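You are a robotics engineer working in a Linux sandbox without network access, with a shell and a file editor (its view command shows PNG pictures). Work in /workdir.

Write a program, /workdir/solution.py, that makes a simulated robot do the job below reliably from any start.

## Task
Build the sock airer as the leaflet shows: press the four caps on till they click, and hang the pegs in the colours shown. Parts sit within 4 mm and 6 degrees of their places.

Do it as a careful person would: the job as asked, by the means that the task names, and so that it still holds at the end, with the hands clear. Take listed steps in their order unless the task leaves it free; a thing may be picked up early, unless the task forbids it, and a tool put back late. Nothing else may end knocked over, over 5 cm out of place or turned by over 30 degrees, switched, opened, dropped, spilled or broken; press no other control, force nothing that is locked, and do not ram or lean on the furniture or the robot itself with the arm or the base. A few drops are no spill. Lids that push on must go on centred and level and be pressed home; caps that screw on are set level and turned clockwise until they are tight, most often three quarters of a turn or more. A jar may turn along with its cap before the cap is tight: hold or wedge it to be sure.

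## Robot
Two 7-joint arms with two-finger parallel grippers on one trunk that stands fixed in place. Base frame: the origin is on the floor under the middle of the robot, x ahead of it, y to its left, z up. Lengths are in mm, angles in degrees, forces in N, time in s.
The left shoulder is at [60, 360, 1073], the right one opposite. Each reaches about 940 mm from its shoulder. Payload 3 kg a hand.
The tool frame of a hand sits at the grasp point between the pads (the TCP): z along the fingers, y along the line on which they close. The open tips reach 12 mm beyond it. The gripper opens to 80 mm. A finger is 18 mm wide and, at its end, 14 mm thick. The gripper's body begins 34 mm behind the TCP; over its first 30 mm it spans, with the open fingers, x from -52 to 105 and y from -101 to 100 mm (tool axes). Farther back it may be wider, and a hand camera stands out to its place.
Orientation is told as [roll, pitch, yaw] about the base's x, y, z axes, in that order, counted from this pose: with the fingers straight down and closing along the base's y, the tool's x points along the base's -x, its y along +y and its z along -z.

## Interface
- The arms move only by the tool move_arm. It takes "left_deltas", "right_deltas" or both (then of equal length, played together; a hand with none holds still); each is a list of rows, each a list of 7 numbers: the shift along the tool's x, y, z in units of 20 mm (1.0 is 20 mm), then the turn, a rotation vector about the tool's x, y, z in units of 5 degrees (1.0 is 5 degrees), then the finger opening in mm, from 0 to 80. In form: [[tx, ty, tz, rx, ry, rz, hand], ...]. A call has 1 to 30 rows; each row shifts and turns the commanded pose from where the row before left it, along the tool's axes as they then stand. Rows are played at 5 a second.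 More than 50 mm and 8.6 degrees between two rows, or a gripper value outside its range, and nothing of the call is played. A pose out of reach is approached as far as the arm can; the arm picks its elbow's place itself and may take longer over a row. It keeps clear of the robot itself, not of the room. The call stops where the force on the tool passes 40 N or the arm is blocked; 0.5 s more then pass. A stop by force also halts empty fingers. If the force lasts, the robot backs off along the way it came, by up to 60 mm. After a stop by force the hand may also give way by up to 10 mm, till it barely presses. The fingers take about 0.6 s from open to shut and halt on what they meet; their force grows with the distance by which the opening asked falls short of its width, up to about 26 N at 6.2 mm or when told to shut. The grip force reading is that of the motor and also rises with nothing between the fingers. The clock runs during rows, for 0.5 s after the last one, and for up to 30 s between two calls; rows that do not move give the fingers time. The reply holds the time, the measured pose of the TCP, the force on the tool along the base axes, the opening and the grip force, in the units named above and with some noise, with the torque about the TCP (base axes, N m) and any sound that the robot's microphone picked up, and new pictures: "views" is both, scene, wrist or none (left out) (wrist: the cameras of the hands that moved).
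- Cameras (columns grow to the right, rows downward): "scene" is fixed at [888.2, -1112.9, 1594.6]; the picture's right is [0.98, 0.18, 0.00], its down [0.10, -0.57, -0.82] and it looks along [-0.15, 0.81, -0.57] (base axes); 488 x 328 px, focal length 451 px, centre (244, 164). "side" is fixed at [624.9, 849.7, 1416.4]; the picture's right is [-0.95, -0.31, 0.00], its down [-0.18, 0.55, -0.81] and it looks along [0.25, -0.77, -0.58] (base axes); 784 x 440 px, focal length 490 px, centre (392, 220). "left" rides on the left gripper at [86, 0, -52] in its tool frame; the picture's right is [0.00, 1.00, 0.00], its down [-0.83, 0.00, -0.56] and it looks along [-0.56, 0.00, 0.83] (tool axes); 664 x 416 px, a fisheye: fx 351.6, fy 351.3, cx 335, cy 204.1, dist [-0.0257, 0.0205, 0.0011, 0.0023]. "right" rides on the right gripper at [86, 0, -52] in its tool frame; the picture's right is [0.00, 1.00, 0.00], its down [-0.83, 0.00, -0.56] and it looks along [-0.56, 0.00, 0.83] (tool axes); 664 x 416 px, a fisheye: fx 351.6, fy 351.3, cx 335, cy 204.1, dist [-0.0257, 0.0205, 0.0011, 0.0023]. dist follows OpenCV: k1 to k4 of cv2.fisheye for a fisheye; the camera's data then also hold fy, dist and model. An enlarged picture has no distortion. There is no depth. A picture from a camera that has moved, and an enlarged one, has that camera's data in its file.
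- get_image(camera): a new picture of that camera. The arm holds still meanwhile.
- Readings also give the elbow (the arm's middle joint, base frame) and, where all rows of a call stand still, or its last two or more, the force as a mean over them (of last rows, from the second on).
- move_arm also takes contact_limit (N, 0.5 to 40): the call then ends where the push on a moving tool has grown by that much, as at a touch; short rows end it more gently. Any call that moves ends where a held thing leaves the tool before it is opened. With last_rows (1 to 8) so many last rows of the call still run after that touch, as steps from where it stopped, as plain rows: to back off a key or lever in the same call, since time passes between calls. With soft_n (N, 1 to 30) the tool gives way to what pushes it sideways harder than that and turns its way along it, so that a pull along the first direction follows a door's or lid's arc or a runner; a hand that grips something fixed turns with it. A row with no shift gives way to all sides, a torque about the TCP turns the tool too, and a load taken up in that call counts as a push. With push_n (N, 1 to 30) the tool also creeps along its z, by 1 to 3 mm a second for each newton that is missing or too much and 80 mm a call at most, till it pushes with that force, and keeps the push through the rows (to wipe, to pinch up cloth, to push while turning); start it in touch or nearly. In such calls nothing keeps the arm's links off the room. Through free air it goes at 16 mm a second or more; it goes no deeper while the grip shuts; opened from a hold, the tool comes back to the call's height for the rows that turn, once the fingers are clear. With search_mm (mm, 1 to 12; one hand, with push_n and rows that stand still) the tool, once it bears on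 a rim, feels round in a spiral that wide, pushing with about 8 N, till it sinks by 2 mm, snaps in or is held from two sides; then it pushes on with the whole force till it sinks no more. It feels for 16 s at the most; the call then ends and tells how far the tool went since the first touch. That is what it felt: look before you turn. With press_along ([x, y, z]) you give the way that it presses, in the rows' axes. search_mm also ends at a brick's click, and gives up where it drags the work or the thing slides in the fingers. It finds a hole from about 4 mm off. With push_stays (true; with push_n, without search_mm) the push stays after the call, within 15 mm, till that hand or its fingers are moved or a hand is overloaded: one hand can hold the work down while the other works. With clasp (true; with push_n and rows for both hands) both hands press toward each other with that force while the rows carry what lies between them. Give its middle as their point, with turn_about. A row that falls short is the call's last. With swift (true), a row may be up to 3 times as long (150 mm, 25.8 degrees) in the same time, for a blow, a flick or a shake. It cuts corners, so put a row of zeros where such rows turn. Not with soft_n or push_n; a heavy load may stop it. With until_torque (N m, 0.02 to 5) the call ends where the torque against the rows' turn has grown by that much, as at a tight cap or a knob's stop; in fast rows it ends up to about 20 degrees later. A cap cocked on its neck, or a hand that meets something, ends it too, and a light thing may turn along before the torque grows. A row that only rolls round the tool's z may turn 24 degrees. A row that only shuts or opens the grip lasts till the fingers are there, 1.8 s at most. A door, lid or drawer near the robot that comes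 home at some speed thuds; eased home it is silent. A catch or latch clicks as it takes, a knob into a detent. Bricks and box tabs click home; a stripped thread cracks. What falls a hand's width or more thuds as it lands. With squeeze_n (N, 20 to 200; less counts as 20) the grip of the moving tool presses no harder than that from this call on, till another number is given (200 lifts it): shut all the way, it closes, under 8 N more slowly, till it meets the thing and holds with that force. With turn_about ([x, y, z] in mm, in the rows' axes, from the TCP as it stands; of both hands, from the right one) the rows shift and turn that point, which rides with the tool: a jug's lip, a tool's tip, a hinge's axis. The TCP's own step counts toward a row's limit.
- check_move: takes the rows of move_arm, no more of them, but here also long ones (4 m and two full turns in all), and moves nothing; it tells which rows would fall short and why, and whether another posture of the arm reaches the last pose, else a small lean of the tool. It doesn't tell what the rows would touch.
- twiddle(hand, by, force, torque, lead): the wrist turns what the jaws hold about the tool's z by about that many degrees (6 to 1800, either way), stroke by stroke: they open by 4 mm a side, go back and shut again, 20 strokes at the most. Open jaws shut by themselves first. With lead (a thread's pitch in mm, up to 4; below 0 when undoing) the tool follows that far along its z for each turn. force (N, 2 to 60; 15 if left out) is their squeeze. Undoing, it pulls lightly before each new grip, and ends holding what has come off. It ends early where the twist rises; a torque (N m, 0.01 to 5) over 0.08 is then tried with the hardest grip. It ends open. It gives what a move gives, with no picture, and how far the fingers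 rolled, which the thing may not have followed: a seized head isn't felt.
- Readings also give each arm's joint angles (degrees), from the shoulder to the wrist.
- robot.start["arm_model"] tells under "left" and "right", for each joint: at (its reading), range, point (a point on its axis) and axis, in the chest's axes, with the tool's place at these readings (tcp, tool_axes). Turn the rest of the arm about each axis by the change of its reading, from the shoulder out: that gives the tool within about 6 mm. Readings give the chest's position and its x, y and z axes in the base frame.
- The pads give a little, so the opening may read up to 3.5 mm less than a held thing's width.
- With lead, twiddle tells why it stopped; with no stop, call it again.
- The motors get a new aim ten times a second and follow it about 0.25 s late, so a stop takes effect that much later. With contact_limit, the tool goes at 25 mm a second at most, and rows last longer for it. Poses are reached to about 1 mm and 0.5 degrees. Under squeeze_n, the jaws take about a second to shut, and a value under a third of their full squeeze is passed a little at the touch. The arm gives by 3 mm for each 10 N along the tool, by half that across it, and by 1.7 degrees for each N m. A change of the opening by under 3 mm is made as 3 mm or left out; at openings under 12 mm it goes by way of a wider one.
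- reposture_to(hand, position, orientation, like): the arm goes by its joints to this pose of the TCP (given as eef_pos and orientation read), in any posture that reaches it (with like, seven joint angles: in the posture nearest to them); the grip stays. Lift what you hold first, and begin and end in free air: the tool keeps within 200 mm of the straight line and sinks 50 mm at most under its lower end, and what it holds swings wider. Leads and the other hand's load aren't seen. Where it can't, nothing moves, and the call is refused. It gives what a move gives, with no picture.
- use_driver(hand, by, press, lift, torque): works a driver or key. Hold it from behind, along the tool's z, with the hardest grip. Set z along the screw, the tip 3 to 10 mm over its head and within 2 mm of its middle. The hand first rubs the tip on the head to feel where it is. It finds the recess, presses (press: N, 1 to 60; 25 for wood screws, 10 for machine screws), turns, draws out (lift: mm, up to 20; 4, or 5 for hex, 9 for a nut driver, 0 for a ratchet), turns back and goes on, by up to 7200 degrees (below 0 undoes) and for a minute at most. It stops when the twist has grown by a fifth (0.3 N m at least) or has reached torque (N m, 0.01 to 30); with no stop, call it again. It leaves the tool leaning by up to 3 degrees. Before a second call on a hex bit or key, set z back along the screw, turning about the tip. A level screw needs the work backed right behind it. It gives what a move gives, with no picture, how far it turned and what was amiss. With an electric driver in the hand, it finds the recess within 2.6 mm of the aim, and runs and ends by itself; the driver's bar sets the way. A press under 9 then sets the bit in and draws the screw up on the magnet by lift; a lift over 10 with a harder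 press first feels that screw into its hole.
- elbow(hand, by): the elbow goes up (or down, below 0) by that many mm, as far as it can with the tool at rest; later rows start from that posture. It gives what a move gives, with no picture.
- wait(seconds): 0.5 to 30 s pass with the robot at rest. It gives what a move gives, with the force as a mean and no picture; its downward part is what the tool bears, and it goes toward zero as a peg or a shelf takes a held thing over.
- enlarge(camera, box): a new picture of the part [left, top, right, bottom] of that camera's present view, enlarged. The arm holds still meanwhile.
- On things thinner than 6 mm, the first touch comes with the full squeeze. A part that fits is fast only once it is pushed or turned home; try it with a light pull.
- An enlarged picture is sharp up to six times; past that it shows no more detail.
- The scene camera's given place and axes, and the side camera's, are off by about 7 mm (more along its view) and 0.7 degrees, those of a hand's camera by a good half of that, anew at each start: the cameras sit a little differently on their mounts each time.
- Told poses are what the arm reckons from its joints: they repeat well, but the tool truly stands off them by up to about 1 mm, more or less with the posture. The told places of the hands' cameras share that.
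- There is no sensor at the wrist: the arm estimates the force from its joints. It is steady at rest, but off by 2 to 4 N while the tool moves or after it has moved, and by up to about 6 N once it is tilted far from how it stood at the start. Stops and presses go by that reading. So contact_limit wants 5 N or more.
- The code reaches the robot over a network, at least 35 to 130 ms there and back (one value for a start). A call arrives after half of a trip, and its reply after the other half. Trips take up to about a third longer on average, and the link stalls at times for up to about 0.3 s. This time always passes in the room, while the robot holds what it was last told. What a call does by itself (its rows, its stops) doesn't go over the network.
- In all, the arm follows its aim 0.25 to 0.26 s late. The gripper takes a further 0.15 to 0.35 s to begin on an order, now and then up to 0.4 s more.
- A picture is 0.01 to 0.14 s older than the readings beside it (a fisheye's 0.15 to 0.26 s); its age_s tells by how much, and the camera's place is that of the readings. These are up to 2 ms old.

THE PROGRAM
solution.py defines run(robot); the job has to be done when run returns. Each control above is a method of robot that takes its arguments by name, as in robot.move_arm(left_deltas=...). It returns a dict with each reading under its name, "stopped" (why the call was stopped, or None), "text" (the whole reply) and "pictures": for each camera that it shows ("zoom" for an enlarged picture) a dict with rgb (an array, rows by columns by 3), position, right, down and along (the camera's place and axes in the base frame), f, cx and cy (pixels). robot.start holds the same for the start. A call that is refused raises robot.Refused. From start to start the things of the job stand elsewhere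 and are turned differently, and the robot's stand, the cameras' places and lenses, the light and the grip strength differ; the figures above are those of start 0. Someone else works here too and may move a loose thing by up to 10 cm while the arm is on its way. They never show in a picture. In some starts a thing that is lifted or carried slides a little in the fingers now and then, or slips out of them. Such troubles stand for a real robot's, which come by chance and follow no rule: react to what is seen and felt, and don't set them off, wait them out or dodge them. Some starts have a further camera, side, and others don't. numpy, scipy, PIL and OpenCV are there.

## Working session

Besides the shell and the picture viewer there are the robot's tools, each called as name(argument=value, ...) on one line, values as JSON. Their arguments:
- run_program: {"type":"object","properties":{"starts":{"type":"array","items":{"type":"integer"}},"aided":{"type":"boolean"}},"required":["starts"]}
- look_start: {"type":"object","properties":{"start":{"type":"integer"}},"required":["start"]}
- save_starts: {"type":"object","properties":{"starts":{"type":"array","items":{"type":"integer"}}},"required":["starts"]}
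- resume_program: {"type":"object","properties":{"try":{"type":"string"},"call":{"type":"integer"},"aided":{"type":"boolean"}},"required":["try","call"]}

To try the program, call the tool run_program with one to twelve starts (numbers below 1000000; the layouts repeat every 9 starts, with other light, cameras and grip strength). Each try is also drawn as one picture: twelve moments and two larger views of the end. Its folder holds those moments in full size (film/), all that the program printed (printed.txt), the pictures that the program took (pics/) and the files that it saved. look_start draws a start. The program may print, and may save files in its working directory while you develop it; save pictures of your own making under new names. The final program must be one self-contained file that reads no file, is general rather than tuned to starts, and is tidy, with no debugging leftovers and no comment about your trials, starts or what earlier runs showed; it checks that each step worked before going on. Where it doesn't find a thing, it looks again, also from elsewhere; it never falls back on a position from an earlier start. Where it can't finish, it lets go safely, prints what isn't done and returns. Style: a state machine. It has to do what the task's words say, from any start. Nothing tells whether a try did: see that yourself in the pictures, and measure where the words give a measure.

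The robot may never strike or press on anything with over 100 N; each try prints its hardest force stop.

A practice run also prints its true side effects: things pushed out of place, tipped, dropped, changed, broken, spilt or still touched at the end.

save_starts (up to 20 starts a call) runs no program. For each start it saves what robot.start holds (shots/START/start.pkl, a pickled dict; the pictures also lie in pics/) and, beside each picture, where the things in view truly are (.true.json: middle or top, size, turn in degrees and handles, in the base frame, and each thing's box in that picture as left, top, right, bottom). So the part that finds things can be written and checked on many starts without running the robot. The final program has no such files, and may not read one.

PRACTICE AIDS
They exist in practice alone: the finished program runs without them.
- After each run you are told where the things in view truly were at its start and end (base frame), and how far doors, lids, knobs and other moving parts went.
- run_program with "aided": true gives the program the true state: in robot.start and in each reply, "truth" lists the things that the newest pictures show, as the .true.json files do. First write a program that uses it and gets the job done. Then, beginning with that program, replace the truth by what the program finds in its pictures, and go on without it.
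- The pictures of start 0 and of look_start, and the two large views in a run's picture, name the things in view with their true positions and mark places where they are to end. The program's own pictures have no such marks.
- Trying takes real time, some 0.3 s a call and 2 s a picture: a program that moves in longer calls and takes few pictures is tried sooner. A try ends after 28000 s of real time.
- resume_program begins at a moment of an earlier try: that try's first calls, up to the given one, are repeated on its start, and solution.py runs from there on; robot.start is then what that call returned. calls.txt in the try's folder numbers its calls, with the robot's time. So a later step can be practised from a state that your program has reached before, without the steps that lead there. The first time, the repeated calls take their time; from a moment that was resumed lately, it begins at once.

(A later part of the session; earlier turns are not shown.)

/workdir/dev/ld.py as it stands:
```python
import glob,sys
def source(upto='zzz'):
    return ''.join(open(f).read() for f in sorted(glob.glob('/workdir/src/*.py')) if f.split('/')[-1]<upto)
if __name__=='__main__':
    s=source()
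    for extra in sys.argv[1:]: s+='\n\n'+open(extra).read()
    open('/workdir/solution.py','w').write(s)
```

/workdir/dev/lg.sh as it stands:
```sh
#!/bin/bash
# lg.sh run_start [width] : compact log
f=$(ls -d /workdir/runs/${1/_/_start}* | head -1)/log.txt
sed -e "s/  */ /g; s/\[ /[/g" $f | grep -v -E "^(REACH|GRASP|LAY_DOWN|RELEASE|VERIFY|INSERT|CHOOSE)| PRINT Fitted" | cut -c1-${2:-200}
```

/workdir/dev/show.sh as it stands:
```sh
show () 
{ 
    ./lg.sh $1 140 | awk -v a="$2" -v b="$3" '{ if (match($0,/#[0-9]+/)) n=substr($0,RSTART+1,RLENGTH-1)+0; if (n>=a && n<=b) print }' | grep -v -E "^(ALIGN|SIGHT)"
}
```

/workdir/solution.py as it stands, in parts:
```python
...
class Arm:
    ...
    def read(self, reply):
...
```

```bash
cd /workdir/dev; source show.sh; show 033_406 225 300 | head -70
```

```text
 #225 t=383 l 8.0 [678.1, 301.0, 755.2] F [0.2, 2.5, -0.7] w 34.2 
 #226 t=384 l [678.1, 301.1, 755.2] F [0.2, 2.5, -0.7] w 21.1 
 load #229 rail best 0.94 slid [-0.1 0.1 0.6] [0. 0.8 0.1] err [0.5 -0. -0.5] cpu 0.1
 #232 t=395 l 12 [688.0, -121.5, 935.3] F [0.8, 2.1, 3.4] w 21.1 
 fit #235 rail 0.92/304 e1.0 moved [0.1 0. 0.4] [0. -0.2 0.3] err [0.5 -0.7 0.4]
 PLAN left rail (624,284) y-92 l0 -> left rail (689,134) y179 l0 m61 o34/34 cpu 0s
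 fit #237 leg 1.00/72 e1.0 moved [-0.6 -0.9 0. ] [0.6 -0.7 -0.4] err [0.3 0.4 0. ]
 fit #239 leg 0.77/115 e0.7 moved [0.5 -0.2 0. ] [0. -0.2 0.2] err [0.5 -0.5 0. ]
 fit #241 rail 0.99/355 e1.0 moved [0.7 0.2 0. ] [-0. 0. 0.] err [-0.1 0.7 0. ]
 #243 t=411 l 8.0 [624.9, 285.0, 754.2] F [1.4, 2.1, -0.8] w 34.0 
 #244 t=412 l [624.9, 285.0, 754.1] F [2.0, 1.8, -1.2] w 21.1 
 DROP left rail row 12 of 17 [684.7 165.2 1063.6]
 #247 t=419 l [690.0, 135.4, 996.5] F [1.3, 2.2, 0.7] w 0.0 
 TROUBLE the rail has slipped from the left hand
 PRINT Setback in ALIGN: the rail has slipped from the left hand
RECOVER #247 t=419
 !! #250 grey end rail is at [690.0, 154.0, 914.0] model [689.7 134. 926. ] 
 fit #250 rail 0.13/262 e0.0 moved [1.7 -1.5 -0.2] [-0. -0.4 -1. ] err [1.4 -21.6 11.8]
 fit #252 rail 0.10/265 e0.6 moved [2.9 3.6 -0.5] [-0. -0.5 1.2] err [2.5 -16.4 11.5]
 TROUBLE the left rail is not in its place
 PRINT Setback in VERIFY: the left rail is not in its place
RECOVER #252 t=424
LOOK_ROUND #252 t=424
TAKE_STOCK #262 t=445
 STOCK {'peg': 8, 'cap': 4, 'rail': 1, 'bar': 2} base [688.2 4.7] 0 cpu 15
 FALLEN rail grey [689.7 154.6 914.4] axis [95. 25. -18.] askew
LOOK_CLOSER #262 t=445
TAKE_STOCK #268 t=471
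 STOCK {'peg': 8, 'cap': 4, 'rail': 1, 'bar': 2} base [688.5 5.3] 0 cpu 22
 FALLEN rail grey [689.8 154.6 913.6] axis [95. 25. -18.] askew
RETRIEVE #268 t=471
 PLAN left rail (691,154) y-164 l-10 -> SPOT (700,279) y150 l0 m61 o34/34 cpu 1s
 fit #270 rail 0.94/344 e1.0 moved [0.2 0.2 1.2] [1.3 0.2 -0.2] err [0. 0.8 0.8]
 #272 t=503 l 8.0 [691.5, 155.6, 921.8] F [0.9, 0.8, -0.2] w 34.0 
 #275 t=506 l [691.6, 155.2, 922.5] F [-0.1, 3.1, 0.3] w 21.1 
 #278 t=512 l 8.0 [700.9, 280.5, 761.1] F [0.5, 0.6, 3.5] w 21.3 STOP 
LOOK_ROUND #280 t=515
TAKE_STOCK #291 t=537
 STOCK {'peg': 8, 'cap': 4, 'rail': 1, 'bar': 2} base [687. 0.5] 1 cpu 13
 PLAN left rail (703,281) y-30 l0 -> left rail (684,127) y0 l0 m62 o34/34 cpu 0s
 !! #293 white airer leg is at [632.0, 229.0, 765.0] model [611.9 126.8 852. ] 
 !! #293 grey end rail is at [701.0, 281.0, 755.0] model [703.4 281.7 746. ] 
 fit #293 leg 0.98/100 e0.9 moved [1.7 1.7 0. ] [-0. 1.6 0.5] err [-1.2 0.8 0. ]
 fit #295 leg 0.01/70 e0.0 moved [-0.2 -0.5 -0. ] [-0.1 0. -0. ] 
 TROUBLE the near left leg is not where it was
 PRINT Setback in SIGHT_SEAT: the near left leg is not where it was
RECOVER #295 t=556
LOOK_ROUND #295 t=556
```

```bash
cd /workdir/dev; python3 mk.py 7 4 033_406 268 CHOOSE; cat ../src/h_planning.py
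```

```text
# --------------------------------------------------------------------------
# Choosing grasps, ways and viewpoints
# --------------------------------------------------------------------------

TIP_GAP = 1.8        # between the finger tips and what a part rests on
BACKED_OFF = pose_of(-45 * UP)      # the hand comes and goes along its fingers
LIFT = {"leg": 35.0, "rail": 30.0, "bar": 30.0, "cap": 30.0, "peg": 42.0}
SINK = {"leg": SOCKET_TOP - TRAY_FLOOR, "rail": LEG_LENGTH - LEG_SHOULDER, "bar": LEG_LENGTH - LEG_SHOULDER - SLAT,
        "cap": LEG_LENGTH - LEG_SHOULDER - 2 * SLAT, "peg": PEG_NECK}
HOVER = 16.0         # a part is lined up this far above the mouth of its seat
SITE = flat_pose(688, 3, TABLE, 0)        # with the base here, the arms reach every seat
AIRER_BULK = placed_boxes(SITE, [box((-90, 90), (-145, 145), (0, 225))])
JAW_SLACKS = ((12, 0), (6, 4), (3, 10))      # how much wider than a part the fingers open, and at what cost
UNFIT = -1e3


def tip_reach(lean):
    """How high the TCP must be above a surface when the fingers lean by that much."""
    return TIP * abs(np.cos(np.radians(lean))) + FINGER_HALF * abs(np.sin(np.radians(lean))) + TIP_GAP


@dataclass
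class Grasp:
    pose: np.ndarray     # the tool in the part's frame
    cost: float
    width: float = None  # of the part there, if that is not its full width


def leaning(lean, camera_high=True):
    """Tool axes that come down from the +x side, closing along y."""
    return hand_axes(0, lean) if camera_high else hand_axes(180, -lean)


def slat_grasps(leans, offsets):
    return [Grasp(pose_of((offset, 0, tip_reach(lean) - SLAT / 2), hand_axes(0, lean)),
                  0.008 * lean ** 2 + 0.1 * abs(offset) + 2.0 * (lean < 0))
            for lean, offset in itertools.product(leans, offsets)]


def side_grasps(radius, leans, heights):
    """Grasps across a leg or shank; the lean counts from its axis."""
    return [Grasp(pose_of((tip_reach(90 - lean) - radius, 0, height), leaning(lean, camera_high)),
                  0.04 * abs(height - 85) + 0.03 * abs(lean - 65) + camera_high + 5.0 * (abs(height - 85) > 30))
            for lean, height, camera_high in itertools.product(leans, heights, (False, True))]


def knob_grasps(bottom, top):
    """Grasps on a cap or a peg's head, which may stand, lie or be upside down."""
    grasps = []
    for lean, camera_high in itertools.product((0, 10, 20, 30, 40, 50, 60, 90, 120, 135, 180), (True, False)):
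        out = tip_reach(90 - lean) - 10 if 45 <= lean <= 135 else 0
        height = bottom + tip_reach(lean) if lean < 90 else top - tip_reach(lean) if lean > 90 else (bottom + top) / 2
        steep = min(lean, 180 - lean)
        if camera_high or steep:
            grasps.append(Grasp(pose_of((out, 0, height), leaning(lean, camera_high)),
                                0.002 * steep ** 2 + 2.0 * (not camera_high)))
    return grasps


NEAR_MIDDLE = slat_grasps((-30, -15, 0, 10, 20, 30, 40), (-25, 0, 25))
GRASPS = {
    "leg": (side_grasps(8, (50, 55, 65, 75, 90, 100, 110, 120), (60, 75, 85, 100))
            + side_grasps(8, (70, 90, 110), (12, 35, 130, 162))),
    "rail": NEAR_MIDDLE + slat_grasps((-15, 0, 20), (-55, 55)),
    "bar": NEAR_MIDDLE + slat_grasps((-15, 0, 20), (-120, -100, -60, 60, 100, 120)),
    "cap": knob_grasps(1.2, CAP_HEIGHT), "peg": knob_grasps(PEG_NECK, PEG_LENGTH)}

# More grasps for parts in awkward places; they only serve to lay a part down elsewhere.
SPARE_GRASPS = {
    "leg": side_grasps(8, (37, 45, 130, 140), (35, 60, 85, 110, 135, 160)),
    "rail": slat_grasps((-45, 50), (-50, -25, 0, 25, 50)), "bar": slat_grasps((-45, 50), (-90, -45, 0, 45, 90)),
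    "cap": [Grasp(pose_of(CAP_HEIGHT / 2 * UP, turn(X, 90)) @ grasp.pose, grasp.cost + 2)
            for grasp in side_grasps(10, (40, 60, 90, 120, 140), (0,))],
    "peg": [Grasp(grasp.pose, grasp.cost, 11.8) for grasp in side_grasps(6, (38, 50, 70, 90, 110, 130, 142), (20, 38, 54))]}
SKEWS = (0, 25, -25, 50, -50)       # jaws that shut askew turn a lying part into line


def is_lying(kind, pose):
    return kind in ("rail", "bar") or abs(pose[2, 2]) < 0.7


def twists(kind, pose):
    """The turns of a part about itself that change nothing, and leave a way in for the grasps."""
    up = pose[2, :3]
    if kind in ("rail", "bar"):
        return np.array([pose_of(axes=turn(X, heading((up[2], -up[1]))) @ turn(UP, angle)) for angle in (0, 180)])
    angles = (heading(up),) if is_lying(kind, pose) else range(0, 360, 90 if kind == "leg" else 15)
    return np.array([pose_of(axes=turn(UP, angle)) for angle in angles])


def spread(tools, points):
    return points @ tools[..., :3, :3].swapaxes(-1, -2) + tools[..., None, :3, 3]


def ball_room(centres, radii, obstacles):
    """The least gap between any of the balls and the obstacles or the table."""
    return (np.minimum(obstacles.distance(centres), centres[..., 2] - TABLE) - radii).min(-1)


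def hand_balls(opening, held=None):
    """The hand and what it holds, with some air round the palm."""
    items = [finger_balls(opening), PALM_BALLS + (0, 0, 0, 3)]
    return np.vstack(items if held is None else items + [balls(held, 0)])


def hand_room(tools, opening, obstacles, held=None):
    bulk = hand_balls(opening, held)
    return ball_room(spread(tools, bulk[:, :3]), bulk[:, 3], obstacles)


def arm_room(arm, joints, obstacles):
    return ball_room(arm.kinematics.arm_balls(joints), arm.kinematics.link_balls[:, 3] + 5, obstacles)


def rate(arm, tools, opening, obstacles, rise, roomy=0.0):
    """Marks for working at these tool poses (UNFIT where the arm cannot), and the postures there.

    The hand has to get there from above, both straight down and along its fingers.
    """
    tools = np.asarray(tools)
    marks, postures = np.full(len(tools), UNFIT), np.zeros((len(tools), 7))
    wrists = spread(tools, np.array([[0, 0, -210.0]]))[:, 0]
    keep = np.flatnonzero((np.linalg.norm(wrists - arm.kinematics.shoulder, axis=1) < 790) & (tools[:, 2, 2] < 0.05))
    keep = keep[hand_room(tools[keep], opening, obstacles) > roomy - 0.5]
    back, room = tools @ BACKED_OFF, np.full(len(tools), np.inf)
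    stages = [raised(tools, 6), (raised(tools, 6) + back) / 2, back]
    for stage in stages + [raised(poses, by) for by in (30, 65, 100, 135, 170) for poses in (tools, back)]:
        room[keep] = np.minimum(room[keep], hand_room(stage[keep], opening, obstacles))
        keep = keep[room[keep] > 0.3]
    if len(keep):
        joints, margins = arm.kinematics.solve(tools[keep])
        for stage in (raised(tools, rise), back):
            margins = np.minimum(margins, arm.kinematics.solve(stage[keep], joints, 12)[1])
        elbow_room = arm_room(arm, joints, obstacles)       # the arm may settle in a posture a little unlike this
        room = np.minimum(room[keep], elbow_room)
        quality = (4 * np.sqrt(np.clip(margins, 0, 16)) + 6 * np.sqrt(np.clip(room, 0, 7))
                   - 0.2 * np.clip(35 - elbow_room, 0, 35))
        marks[keep], postures[keep] = np.where((margins > 0) & (room > 0.3), quality, UNFIT), joints
    return marks, postures


def seconds_between(a, b):
    """Roughly how long the arm needs between postures, in seconds."""
    return (np.abs(a - b) / (40, 40, 60, 40, 70, 50, 45)).max(-1)


@dataclass
class Holds:
    """The ways of one arm to hold a part at one pose, by grasp and twist."""
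    grasps: list
    twists: np.ndarray
    marks: np.ndarray
    postures: np.ndarray
    openings: np.ndarray
    span: float          # the least opening at which the fingers pass the part

    def best(self):
        return self.marks.max(1)

    @property
    def costs(self):
        return np.array([grasp.cost for grasp in self.grasps])


def holds_at(arm, kind, pose, grasps, obstacles, rise, skew=0):
    grips = np.array([grasp.pose for grasp in grasps])[:, None]
    tools = pose @ twists(kind, pose) @ grips
    tools[..., :3, :3] = turn(UP, skew) @ tools[..., :3, :3]
    in_line, size = tools @ inverse(grips), tools.shape[:2]
    width = (SHAPES[kind].width + 2 * FINGER_HALF * abs(np.sin(np.radians(skew)))) / np.cos(np.radians(skew))
    marks, postures, openings = np.full(size, UNFIT), np.zeros((*size, 7)), np.zeros(size)
    for slack, cost in JAW_SLACKS:
        if marks.max() < 27:
            tried, tried_postures = rate(arm, tools.reshape(-1, 4, 4), width + slack, obstacles, rise)
            better = tried.reshape(size) - cost > marks
            marks[better], postures[better] = tried[better.ravel()] - cost, tried_postures[better.ravel()]
            openings[better] = width + slack
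    if skew:
        marks[obstacles.distance(spread(in_line, SHAPES[kind].core)).min(-1) < 4] = UNFIT
    return Holds(grasps, inverse(pose) @ in_line, marks, postures, openings, width)


@dataclass
class Transfer:
    """A part's way from where it lies to its seat (with a job) or to a spot on the table."""
    mark: float
    arm: Arm
    part: Part
    grasp: Grasp
    first_twist: np.ndarray
    last_twist: np.ndarray
    first_opening: float
    last_opening: float
    span: float
    job: Job = None
    spot: np.ndarray = None
    origin: np.ndarray = None
    layings: int = 0     # how often the part was to be put down after a setback

    @property
    def pick(self):
        return self.part.pose @ self.first_twist @ self.grasp.pose


def best_transfer(arm, part, first, last, costs):
    """The best grasp that suits both ends, or None."""
    marks = first.marks[:, :, None] + last.marks[:, None, :] - np.asarray(costs)[:, None, None]
    marks -= seconds_between(first.postures[:, :, None], last.postures[:, None, :])
    marks -= 0.5 * seconds_between(first.postures, arm.joints)[:, :, None]
    g, a, b = np.unravel_index(np.argmax(marks), marks.shape)
    if marks[g, a, b] < UNFIT / 2:
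        return None
    return Transfer(marks[g, a, b], arm, part, first.grasps[g], first.twists[g, a], last.twists[g, b],
                    first.openings[g, a], last.openings[g, b], first.span)


def suits_seat(kind, grasp):
    """A slat has to be held near its middle, and a leg so that the camera sees its socket."""
    if kind == "leg":
        return 0 < place(inverse(grasp.pose), -25 * UP)[0] < 80 and 55 < grasp.pose[2, 3] < 105
    return abs(grasp.pose[0, 3]) < 30


def seat_costs(kind, grasps):
    return [grasp.cost if suits_seat(kind, grasp) else 1e4 for grasp in grasps]


def top(transfers):
    return max(filter(None, transfers), key=lambda transfer: transfer.mark, default=None)


class Planner:
    def __init__(self, scene, arms):
        self.scene, self.arms = scene, arms
        self.failed_picks = []      # tool poses at which a grasp went wrong

    def picks(self, arm, part, grasps, skew=0, more=()):
        obstacles = Boxes(self.scene.boxes(part) + list(more))
        holds = holds_at(arm, part.kind, part.pose, grasps, obstacles, LIFT[part.kind], skew)
        tools = part.pose @ holds.twists @ np.array([grasp.pose for grasp in grasps])[:, None]
        for failed in self.failed_picks:
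            is_near = np.linalg.norm((tools - failed)[..., :3, 3], axis=-1) < 18
            holds.marks[is_near & (np.abs(tools[..., :3, 1] @ failed[:3, 1]) > 0.94)] = UNFIT
        return holds

    def seats(self, arm, job, *without):
        obstacles = Boxes(self.scene.boxes(*without))
        return holds_at(arm, job.kind, self.scene.goal(job), GRASPS[job.kind], obstacles, SINK[job.kind] + HOVER)

    def can_work_at(self, arm, tool, rise):
        return rate(arm, [tool], arm.opening, Boxes(self.scene.boxes(arm.load)), rise)[0][0] > UNFIT

    def direct(self, job, parts):
        """The best way to bring one of these parts straight to the job's seat."""
        grasps, found = GRASPS[job.kind], []
        for arm in self.arms:
            last = self.seats(arm, job)
            if last.best().max() > UNFIT:
                found += [best_transfer(arm, part, self.picks(arm, part, grasps), last, seat_costs(job.kind, grasps))
                          for part in parts]
        transfer = top(found)
        if transfer:
            transfer.job = job
        return transfer

    def roomiest_opening(self, transfer):
        """The opening that keeps the fingers farthest from both the part and its neighbours."""
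        obstacles, rooms = Boxes(self.scene.boxes(transfer.part)), {}
        for slack in (3, 6, 9, 12):
            fingers = finger_balls(transfer.span + slack)
            room = (obstacles.distance(place(transfer.pick, fingers[:, :3])) - fingers[:, 3]).min()
            rooms[transfer.span + slack] = min(slack / 2, room)
        opening = max(rooms, key=rooms.get)
        if rooms[opening] < -0.5:
            raise Trouble(f"there is no room for the fingers beside the {transfer.part.kind}")
        return opening

    def lift_for(self, part):
        """How far the part has to be lifted to come clear of what it lies on or in; 0 if it lies under something."""
        if not part.askew:
            return LIFT[part.kind]
        obstacles, rises = Boxes(self.scene.boxes(part)), np.arange(0, 260, 6)
        rooms = np.array([obstacles.distance(part.skin + rise * UP).min() for rise in rises])
        if part.kind != "peg" and rooms.min() < min(rooms[0], 0) - 3:
            return 0
        return rises[np.argmax((rooms > 10) & (rises >= LIFT[part.kind]))] or LIFT[part.kind]

    def easing(self, part):
        """The motion that levels a slat which hangs on a leg's pin, where it would jam."""
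        if part.kind in ("rail", "bar"):
            holes = place(part.pose, np.outer((1, -1), (part.shape.length / 2 - 13) * X))
            legs = Boxes([item for leg in self.scene.fitted if leg.kind == "leg" for item in leg.boxes])
            for hole in sorted(holes[legs.distance(holes) < 1], key=lambda hole: -hole[2]):
                return pose_of(hole, Rotation.align_vectors(UP, part.pose[:3, 2])[0].as_matrix()) @ pose_of(-hole)
        return np.eye(4)

    def spots(self, part, resting, obstacles, near):
        """Free places on the table for a part, the roomy and near ones first."""
        yaws = (0,) if part.kind in ("cap", "peg") and abs(resting[2, 2]) > 0.9 else range(0, 360, 30)
        yaws = [yaw for yaw in yaws if yaw < 180 or part.kind not in ("rail", "bar")]
        places = grid(np.arange(630, 880, 35), np.arange(-595, 600, 35), yaws)
        poses = np.array([flat_pose(x, y, TABLE, yaw) @ resting for x, y, yaw in places])
        skins = spread(poses, part.shape.skin[:: 1 + len(part.shape.skin) // 40])
        room = np.minimum(self.scene.ground[cells_of(skins)].min(1), obstacles.distance(skins).min(1))
        costs = np.linalg.norm(places[:, :2] - near[:2], axis=1) / 80 - np.minimum(room, 45) / 6
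        costs += np.maximum(places[:, 0] - 780, 0) / 30
        order = [k for k in np.argsort(costs) if room[k] > 14]
        return poses[order], costs[order]

    def onward(self, job):
        """For each arm, the marks of the grasps at the job's seat once the base is at its site."""
        with self.scene.airer_at(SITE):
            return {arm: self.seats(arm, job, *self.scene.loose).best() - seat_costs(job.kind, GRASPS[job.kind])
                    for arm in self.arms}

    def relay(self, job, parts, keep_out=()):
        """The best way to lay one of these parts down where it can be taken on to the job's seat."""
        kind = job.kind
        onward = self.onward(job)
        attempts = [(GRASPS[kind], 0)] + [(GRASPS[kind] + SPARE_GRASPS[kind], skew) for skew in SKEWS]
        for grasps, skew in attempts:
            firsts = [(arm, part, self.picks(arm, part, grasps, skew))
                      for arm in self.arms for part in parts if not skew or is_lying(kind, part.pose)]
            firsts.sort(key=lambda item: -(item[2].best() - item[2].costs).max())
            for (arm, part, first), resting in itertools.product(firsts[:3], LAID_DOWN[kind]):
                obstacles = Boxes(self.scene.boxes(part) + list(keep_out))
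                transfer = self.by_way_of(arm, part, first, resting, obstacles, onward)
                if transfer:
                    return transfer
        return None

    def best_at_spots(self, arm, kind, spots, grasps, marks, obstacles):
        """For each spot, the best total of the arm's better grasps, which come with these marks."""
        turns = twists(kind, spots[0])
        turns, grips = turns[:: 1 + len(turns) // 8, None], np.array([grasp.pose for grasp in grasps])
        opening = SHAPES[kind].width + 12
        possible = hand_room(spots[0] @ turns @ grips, opening, Boxes([])).max(0) > 0
        chosen = [g for g in np.argsort(-marks) if marks[g] > UNFIT / 2 and possible[g]][:8]
        if not chosen:
            return np.full(len(spots), UNFIT)
        tools = spots[:, None, None] @ turns @ grips[chosen]
        there, _ = rate(arm, tools.reshape(-1, 4, 4), opening, obstacles, LIFT[kind])
        return (there.reshape(tools.shape[:3]) + marks[chosen]).max((1, 2))

    def by_way_of(self, arm, part, first, resting, obstacles, onward):
        kind, marks = part.kind, first.best() - first.costs
        if marks.max() < UNFIT / 2:
            return None
        spots, spot_costs = self.spots(part, resting, obstacles, part.centre)
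        totals = np.full(len(spots), UNFIT)
        perfect = marks.max() + max(later.max() for later in onward.values()) + 60
        for start in range(0, min(len(spots), 600), 50):
            batch = slice(start, start + 50)
            totals[batch] = self.best_at_spots(arm, kind, spots[batch], first.grasps, marks, obstacles)
            if totals[batch].max() > UNFIT / 2:
                totals[batch] += np.max([self.best_at_spots(other, kind, spots[batch], GRASPS[kind], later, obstacles)
                                         for other, later in onward.items()], axis=0)
            if totals.max() > perfect - 2 - start / 25:
                break
        if not len(spots) or totals.max() < UNFIT / 2:
            return None
        spot = spots[np.argmax(totals - spot_costs)]
        last = holds_at(arm, kind, spot, first.grasps, obstacles, LIFT[kind])
        transfer = best_transfer(arm, part, first, last, first.costs)
        if transfer:
            transfer.spot = spot
        return transfer

    def landing(self, arm, part, tool, held, opening, keep_out):
        """The transfer that lays down a part which is held so: level if the grasp allows it, else as it is."""
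        first = Holds([Grasp(inverse(held) @ tool, 0)], inverse(part.pose) @ held[None, None], np.zeros((1, 1)),
                      arm.joints[None, None], np.full((1, 1), opening), part.shape.width)
        lowest = min(place(held, part.shape.corners)[:, 2].min(), place(tool, finger_balls(0)[:, :3])[:, 2].min() - 4)
        as_held = shifted(held, -np.r_[place(held, part.shape.centre)[:2], lowest])
        obstacles, onward = Boxes(self.scene.boxes(part) + keep_out + AIRER_BULK), self.onward(self.scene.job_for(part))
        transfers = (self.by_way_of(arm, part, first, resting, obstacles, onward)
                     for resting in (*LAID_DOWN[part.kind], as_held))
        return next(filter(None, transfers), None)

    def viewpoint(self, point, distance, arms, hiding, yaws=range(0, 360, 30)):
        """An arm and a pose from which its camera sees the point from about that far."""
        obstacles, choices = Boxes(self.scene.boxes()), []
        angles = grid(yaws, (-15, 0, 15, 30), (1, 1.3, 1.7))
        for arm in arms:
            aims = [arm.mount[:3, 3] + share * distance * unit(arm.mount[:3, 2] + 0.1 * X) for share in angles[:, 2]]
            tools = np.array([pose_of(point, hand_axes(yaw, lean)) @ pose_of(-aim)
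                              for (yaw, lean, _), aim in zip(angles, aims)])
            marks, postures = rate(arm, tools, arm.opening, obstacles, 0, roomy=12)
            marks -= seconds_between(postures, arm.joints) + 12 * angles[:, 2] + 4 * arm.parked
            for k in np.argsort(-marks)[:12]:
                hidden = Boxes(hiding).hide(place(tools[k], arm.mount[:3, 3]), point + ring(10, 0, count=6)).mean()
                choices.append((marks[k] - 40 * hidden, arm, tools[k]))
        mark, arm, tool = max(choices, key=lambda choice: choice[0])
        if mark < UNFIT / 2:
            raise Trouble("there is no place to look from")
        return arm, tool

    def route(self, arm, target):
        """A clear way for the hand, with what it holds, to the target."""
        for wanted, steps_aside in ((28, False), (14, False), (14, True), (5, True)):
            ends = [self.out_from_under(arm, pose) if steps_aside else pose for pose in (arm.pose, target)]
            way = self.arc(arm, *ends, wanted)
            if way:
                return [ends[0], *way, ends[1], target]
        raise Trouble(f"there is no clear way for the {arm.name} arm")

    def out_from_under(self, arm, pose):
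        """The pose a clear step aside from which the hand has the most room to rise."""
        obstacles = Boxes(self.scene.boxes(arm.load))
        steps = np.array([0 * X] + [by * direction(angle) for by in (25, 70) for angle in range(0, 360, 45)])
        poses = np.array([shifted(pose, step) for step in steps])
        aside, up = (np.array([hand_room(stage, arm.opening, obstacles, arm.held) for stage in stages]).min(0)
                     for stages in ([shifted(poses, -share * steps) for share in np.linspace(0, 1, 8)],
                                    [raised(poses, rise) for rise in range(0, 250, 15)]))
        is_open = (aside > min(aside[0] - 0.5, 3)) & (arm.kinematics.solve(poses)[1] > 0)
        return poses[np.argmax(np.where(is_open, np.minimum(up, 40) - np.linalg.norm(steps, axis=1) / 10, UNFIT))]

    def arc(self, arm, start, end, wanted):
        """A way that rises, swings over as the joints would and sinks again, with the wanted room; or None."""
        kinematics, obstacles = arm.kinematics, Boxes(self.scene.boxes(arm.load))
        (posture, _), end_margins = kinematics.solve([end, start], [kinematics.first_guess(end[None])[0], arm.joints])
        shares = np.linspace(0, 1, int(np.clip(seconds_between(arm.joints, posture) * 8, 6, 40)))
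        postures = arm.joints + shares[:, None] * (posture - arm.joints)
        curve = kinematics.links(postures)[-1] @ kinematics.tool
        curve = np.array([between(start @ inverse(curve[0]) @ pose, end @ inverse(curve[-1]) @ pose, share)
                          for pose, share in zip(curve, shares)])

        def room(poses):
            return hand_room(np.array(poses), arm.opening, obstacles, arm.held)

        def free_rises(pose):
            rises = np.arange(0, 250, 10)
            rooms = room([raised(pose, rise) for rise in rises])
            free = np.minimum.accumulate(rooms) > min(rooms[0] - 0.5, 3, wanted - 5)
            return [rise for rise, ok in zip(rises, free) if ok and rise in (0, 30, 60, 100, 160, 240)]

        def is_clear(poses, gap):
            from_ends = np.linalg.norm(np.array(poses)[:, None, :3, 3] - [start[:3, 3], end[:3, 3]], axis=2)
            return np.all(room(poses) >= np.minimum(gap, (end_rooms - 1 + 0.2 * from_ends).min(1)))

        def cost(first, last, hump, draw_in):
            """Short ways are best, and those that keep a load over the table."""
            margins = self.scene.ground[cells_of(curve[:, :3, 3] - np.outer(draw_in * bulge, X))]
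            return first + last + 0.8 * hump + 2.5 * abs(draw_in) + 20 * bool(arm.load) * max(25 - margins.min(), 0)

        end_rooms, bulge = room([start, end]), 4 * shares * (1 - shares)
        ways = grid(free_rises(start), free_rises(end), (0, 40, 90, 160), (0, 70, 150, -40, -80))
        for first, last, hump, draw_in in sorted(ways, key=lambda way: cost(*way)):
            way = curve.copy()
            way[:, 2, 3] += first + (last - first) * shares + hump * bulge
            way[:, 0, 3] -= draw_in * bulge
            if is_clear(way, wanted) and is_clear(paced(list(way), 12, 3), 0.8 * wanted):
                joints, margins = kinematics.solve(way, postures, 10)
                if margins.min() > min(end_margins[1], 0) - 3 and arm_room(arm, joints[1:], obstacles).min() > 0:
                    return list(way)
        return None

    def swivel_on(self, arm, way, onward):
        """Where on its way the arm should swing its elbow, and through which postures, to get by and on.

        The elbow's place depends on all that the arm did before, and may be far from the easy one.
        """
        kinematics, obstacles = arm.kinematics, Boxes(self.scene.boxes(arm.load))
        path = way + paced([way[-1], *onward], 15, 3) if onward else way

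        def comfort(postures, margins):
            rooms = arm_room(arm, postures.reshape(-1, 7), obstacles).reshape(margins.shape)
            return np.minimum(rooms, 30 + 4 * np.minimum(margins, 0))

        postures, margins = kinematics.along(arm.joints[None], path)
        comforts = comfort(postures, margins)[:, 0]
        free = np.minimum(hand_room(np.array(way), arm.opening, obstacles, arm.held), comforts[:len(way)] + 10)
        tight = np.flatnonzero((comforts < 10) & (np.arange(len(path)) > np.argmax(free > 20)))
        if not len(tight) or free.max() <= 20:
            return 0, []
        stop = np.argmax(np.minimum(free[:tight[0]], 60))
        swivels, margins = kinematics.swivels(postures[stop, 0], path[stop])
        later = comfort(*kinematics.along(swivels.reshape(-1, 7), path[stop:])).min(0).reshape(margins.shape)
        marks = np.minimum(np.minimum.accumulate(comfort(swivels, margins)), later).clip(None, 18) - np.c_[:len(swivels)]
        count, side = np.unravel_index(np.argmax(marks), marks.shape)
        return (stop, list(swivels[:count + 1, side])) if marks.max() > comforts[stop:].min() + 3 else (0, [])

    def laying_aside(self, parts, keep_out=()):
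        """The way to lay the first of these parts that can be lifted on a free spot, or None."""
        transfers = (self.relay(self.scene.job_for(part), [part], [*keep_out, *AIRER_BULK])
                     for part in parts if self.lift_for(part))
        return next(filter(None, transfers), None)

    def caps_shut_in(self):
        """The caps that the built airer would leave no room to grasp."""
        return [part for part in self.scene.loose if part.kind == "cap"
                and max(self.picks(arm, part, GRASPS["cap"], more=AIRER_BULK).marks.max() for arm in self.arms) < 24]
```

resume_program(try="033_start406", call=268, aided=true)

```text
start 406: the program ran to its end; ended at 611 s after 71 calls; force stops 0; side effects: none; picture: runs/035_start406/film.png
truly, at the start (base frame, mm): teal airer base middle [848.0, 16.0, 758.0], turned -102.0 degrees; white airer leg middle [843.0, 222.0, 748.0], turned -87.0 degrees; white airer leg middle [830.0, 260.0, 748.0], turned -90.0 degrees; white airer leg middle [818.0, 305.0, 748.0], turned -86.0 degrees; white airer leg middle [824.0, 387.0, 748.0], turned -95.0 degrees; grey end rail middle [625.0, 284.0, 746.0], turned -2.0 degrees; wooden peg bar middle [640.0, -95.0, 746.0], turned -93.0 degrees; grey end rail middle [678.0, 301.0, 746.0], turned 0.0 degrees; wooden peg bar middle [687.0, 0.0, 746.0], turned -90.0 degrees; red dolly peg middle [875.0, -291.0, 786.0], turned -104.0 degrees; red dolly peg middle [818.0, -323.0, 786.0], turned -104.0 degrees; yellow dolly peg middle [839.0, -235.0, 786.0], turned -104.0 degrees; yellow dolly peg middle [854.0, -378.0, 786.0], turned -104.0 degrees; purple dolly peg middle [807.0, -366.0, 786.0], turned -104.0 degrees; purple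 dolly peg middle [886.0, -247.0, 786.0], turned -104.0 degrees; blue dolly peg middle [864.0, -334.0, 786.0], turned -104.0 degrees
truly, at the end (base frame, mm): teal airer base middle [689.0, 6.0, 758.0], turned -90.0 degrees; white airer leg middle [616.0, 134.0, 852.0], turned 180.0 degrees; white airer leg middle [763.0, 134.0, 852.0], turned 180.0 degrees; white airer leg middle [761.0, -122.0, 852.0], turned -90.0 degrees; white airer leg middle [615.0, -122.0, 852.0], turned 180.0 degrees; grey end rail middle [690.0, 134.0, 926.0], turned -90.0 degrees; wooden peg bar middle [770.0, -489.0, 746.0], turned 180.0 degrees; grey end rail middle [689.0, -122.0, 926.0], turned -90.0 degrees; wooden peg bar middle [762.0, 7.0, 938.0], turned -90.0 degrees; red dolly peg middle [875.0, -291.0, 786.0], turned -104.0 degrees; red dolly peg middle [818.0, -323.0, 786.0], turned -104.0 degrees; yellow dolly peg middle [839.0, -235.0, 786.0], turned -104.0 degrees; yellow dolly peg middle [854.0, -378.0, 786.0], turned -104.0 degrees; purple dolly peg middle [807.0, -366.0, 786.0], turned -104.0 degrees; purple dolly peg middle [886.0, -247.0, 786.0], turned -104.0 degrees; blue dolly peg middle [864.0, -334.0, 786.0], turned -104.0 degrees
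halted at 339
```

```bash
cd /workdir/dev; python3 ld.py; python3 -c "import ast;ast.parse(open('/workdir/solution.py').read())"; wc /workdir/solution.py
```

```text
  3024  17324 149219 /workdir/solution.py
```

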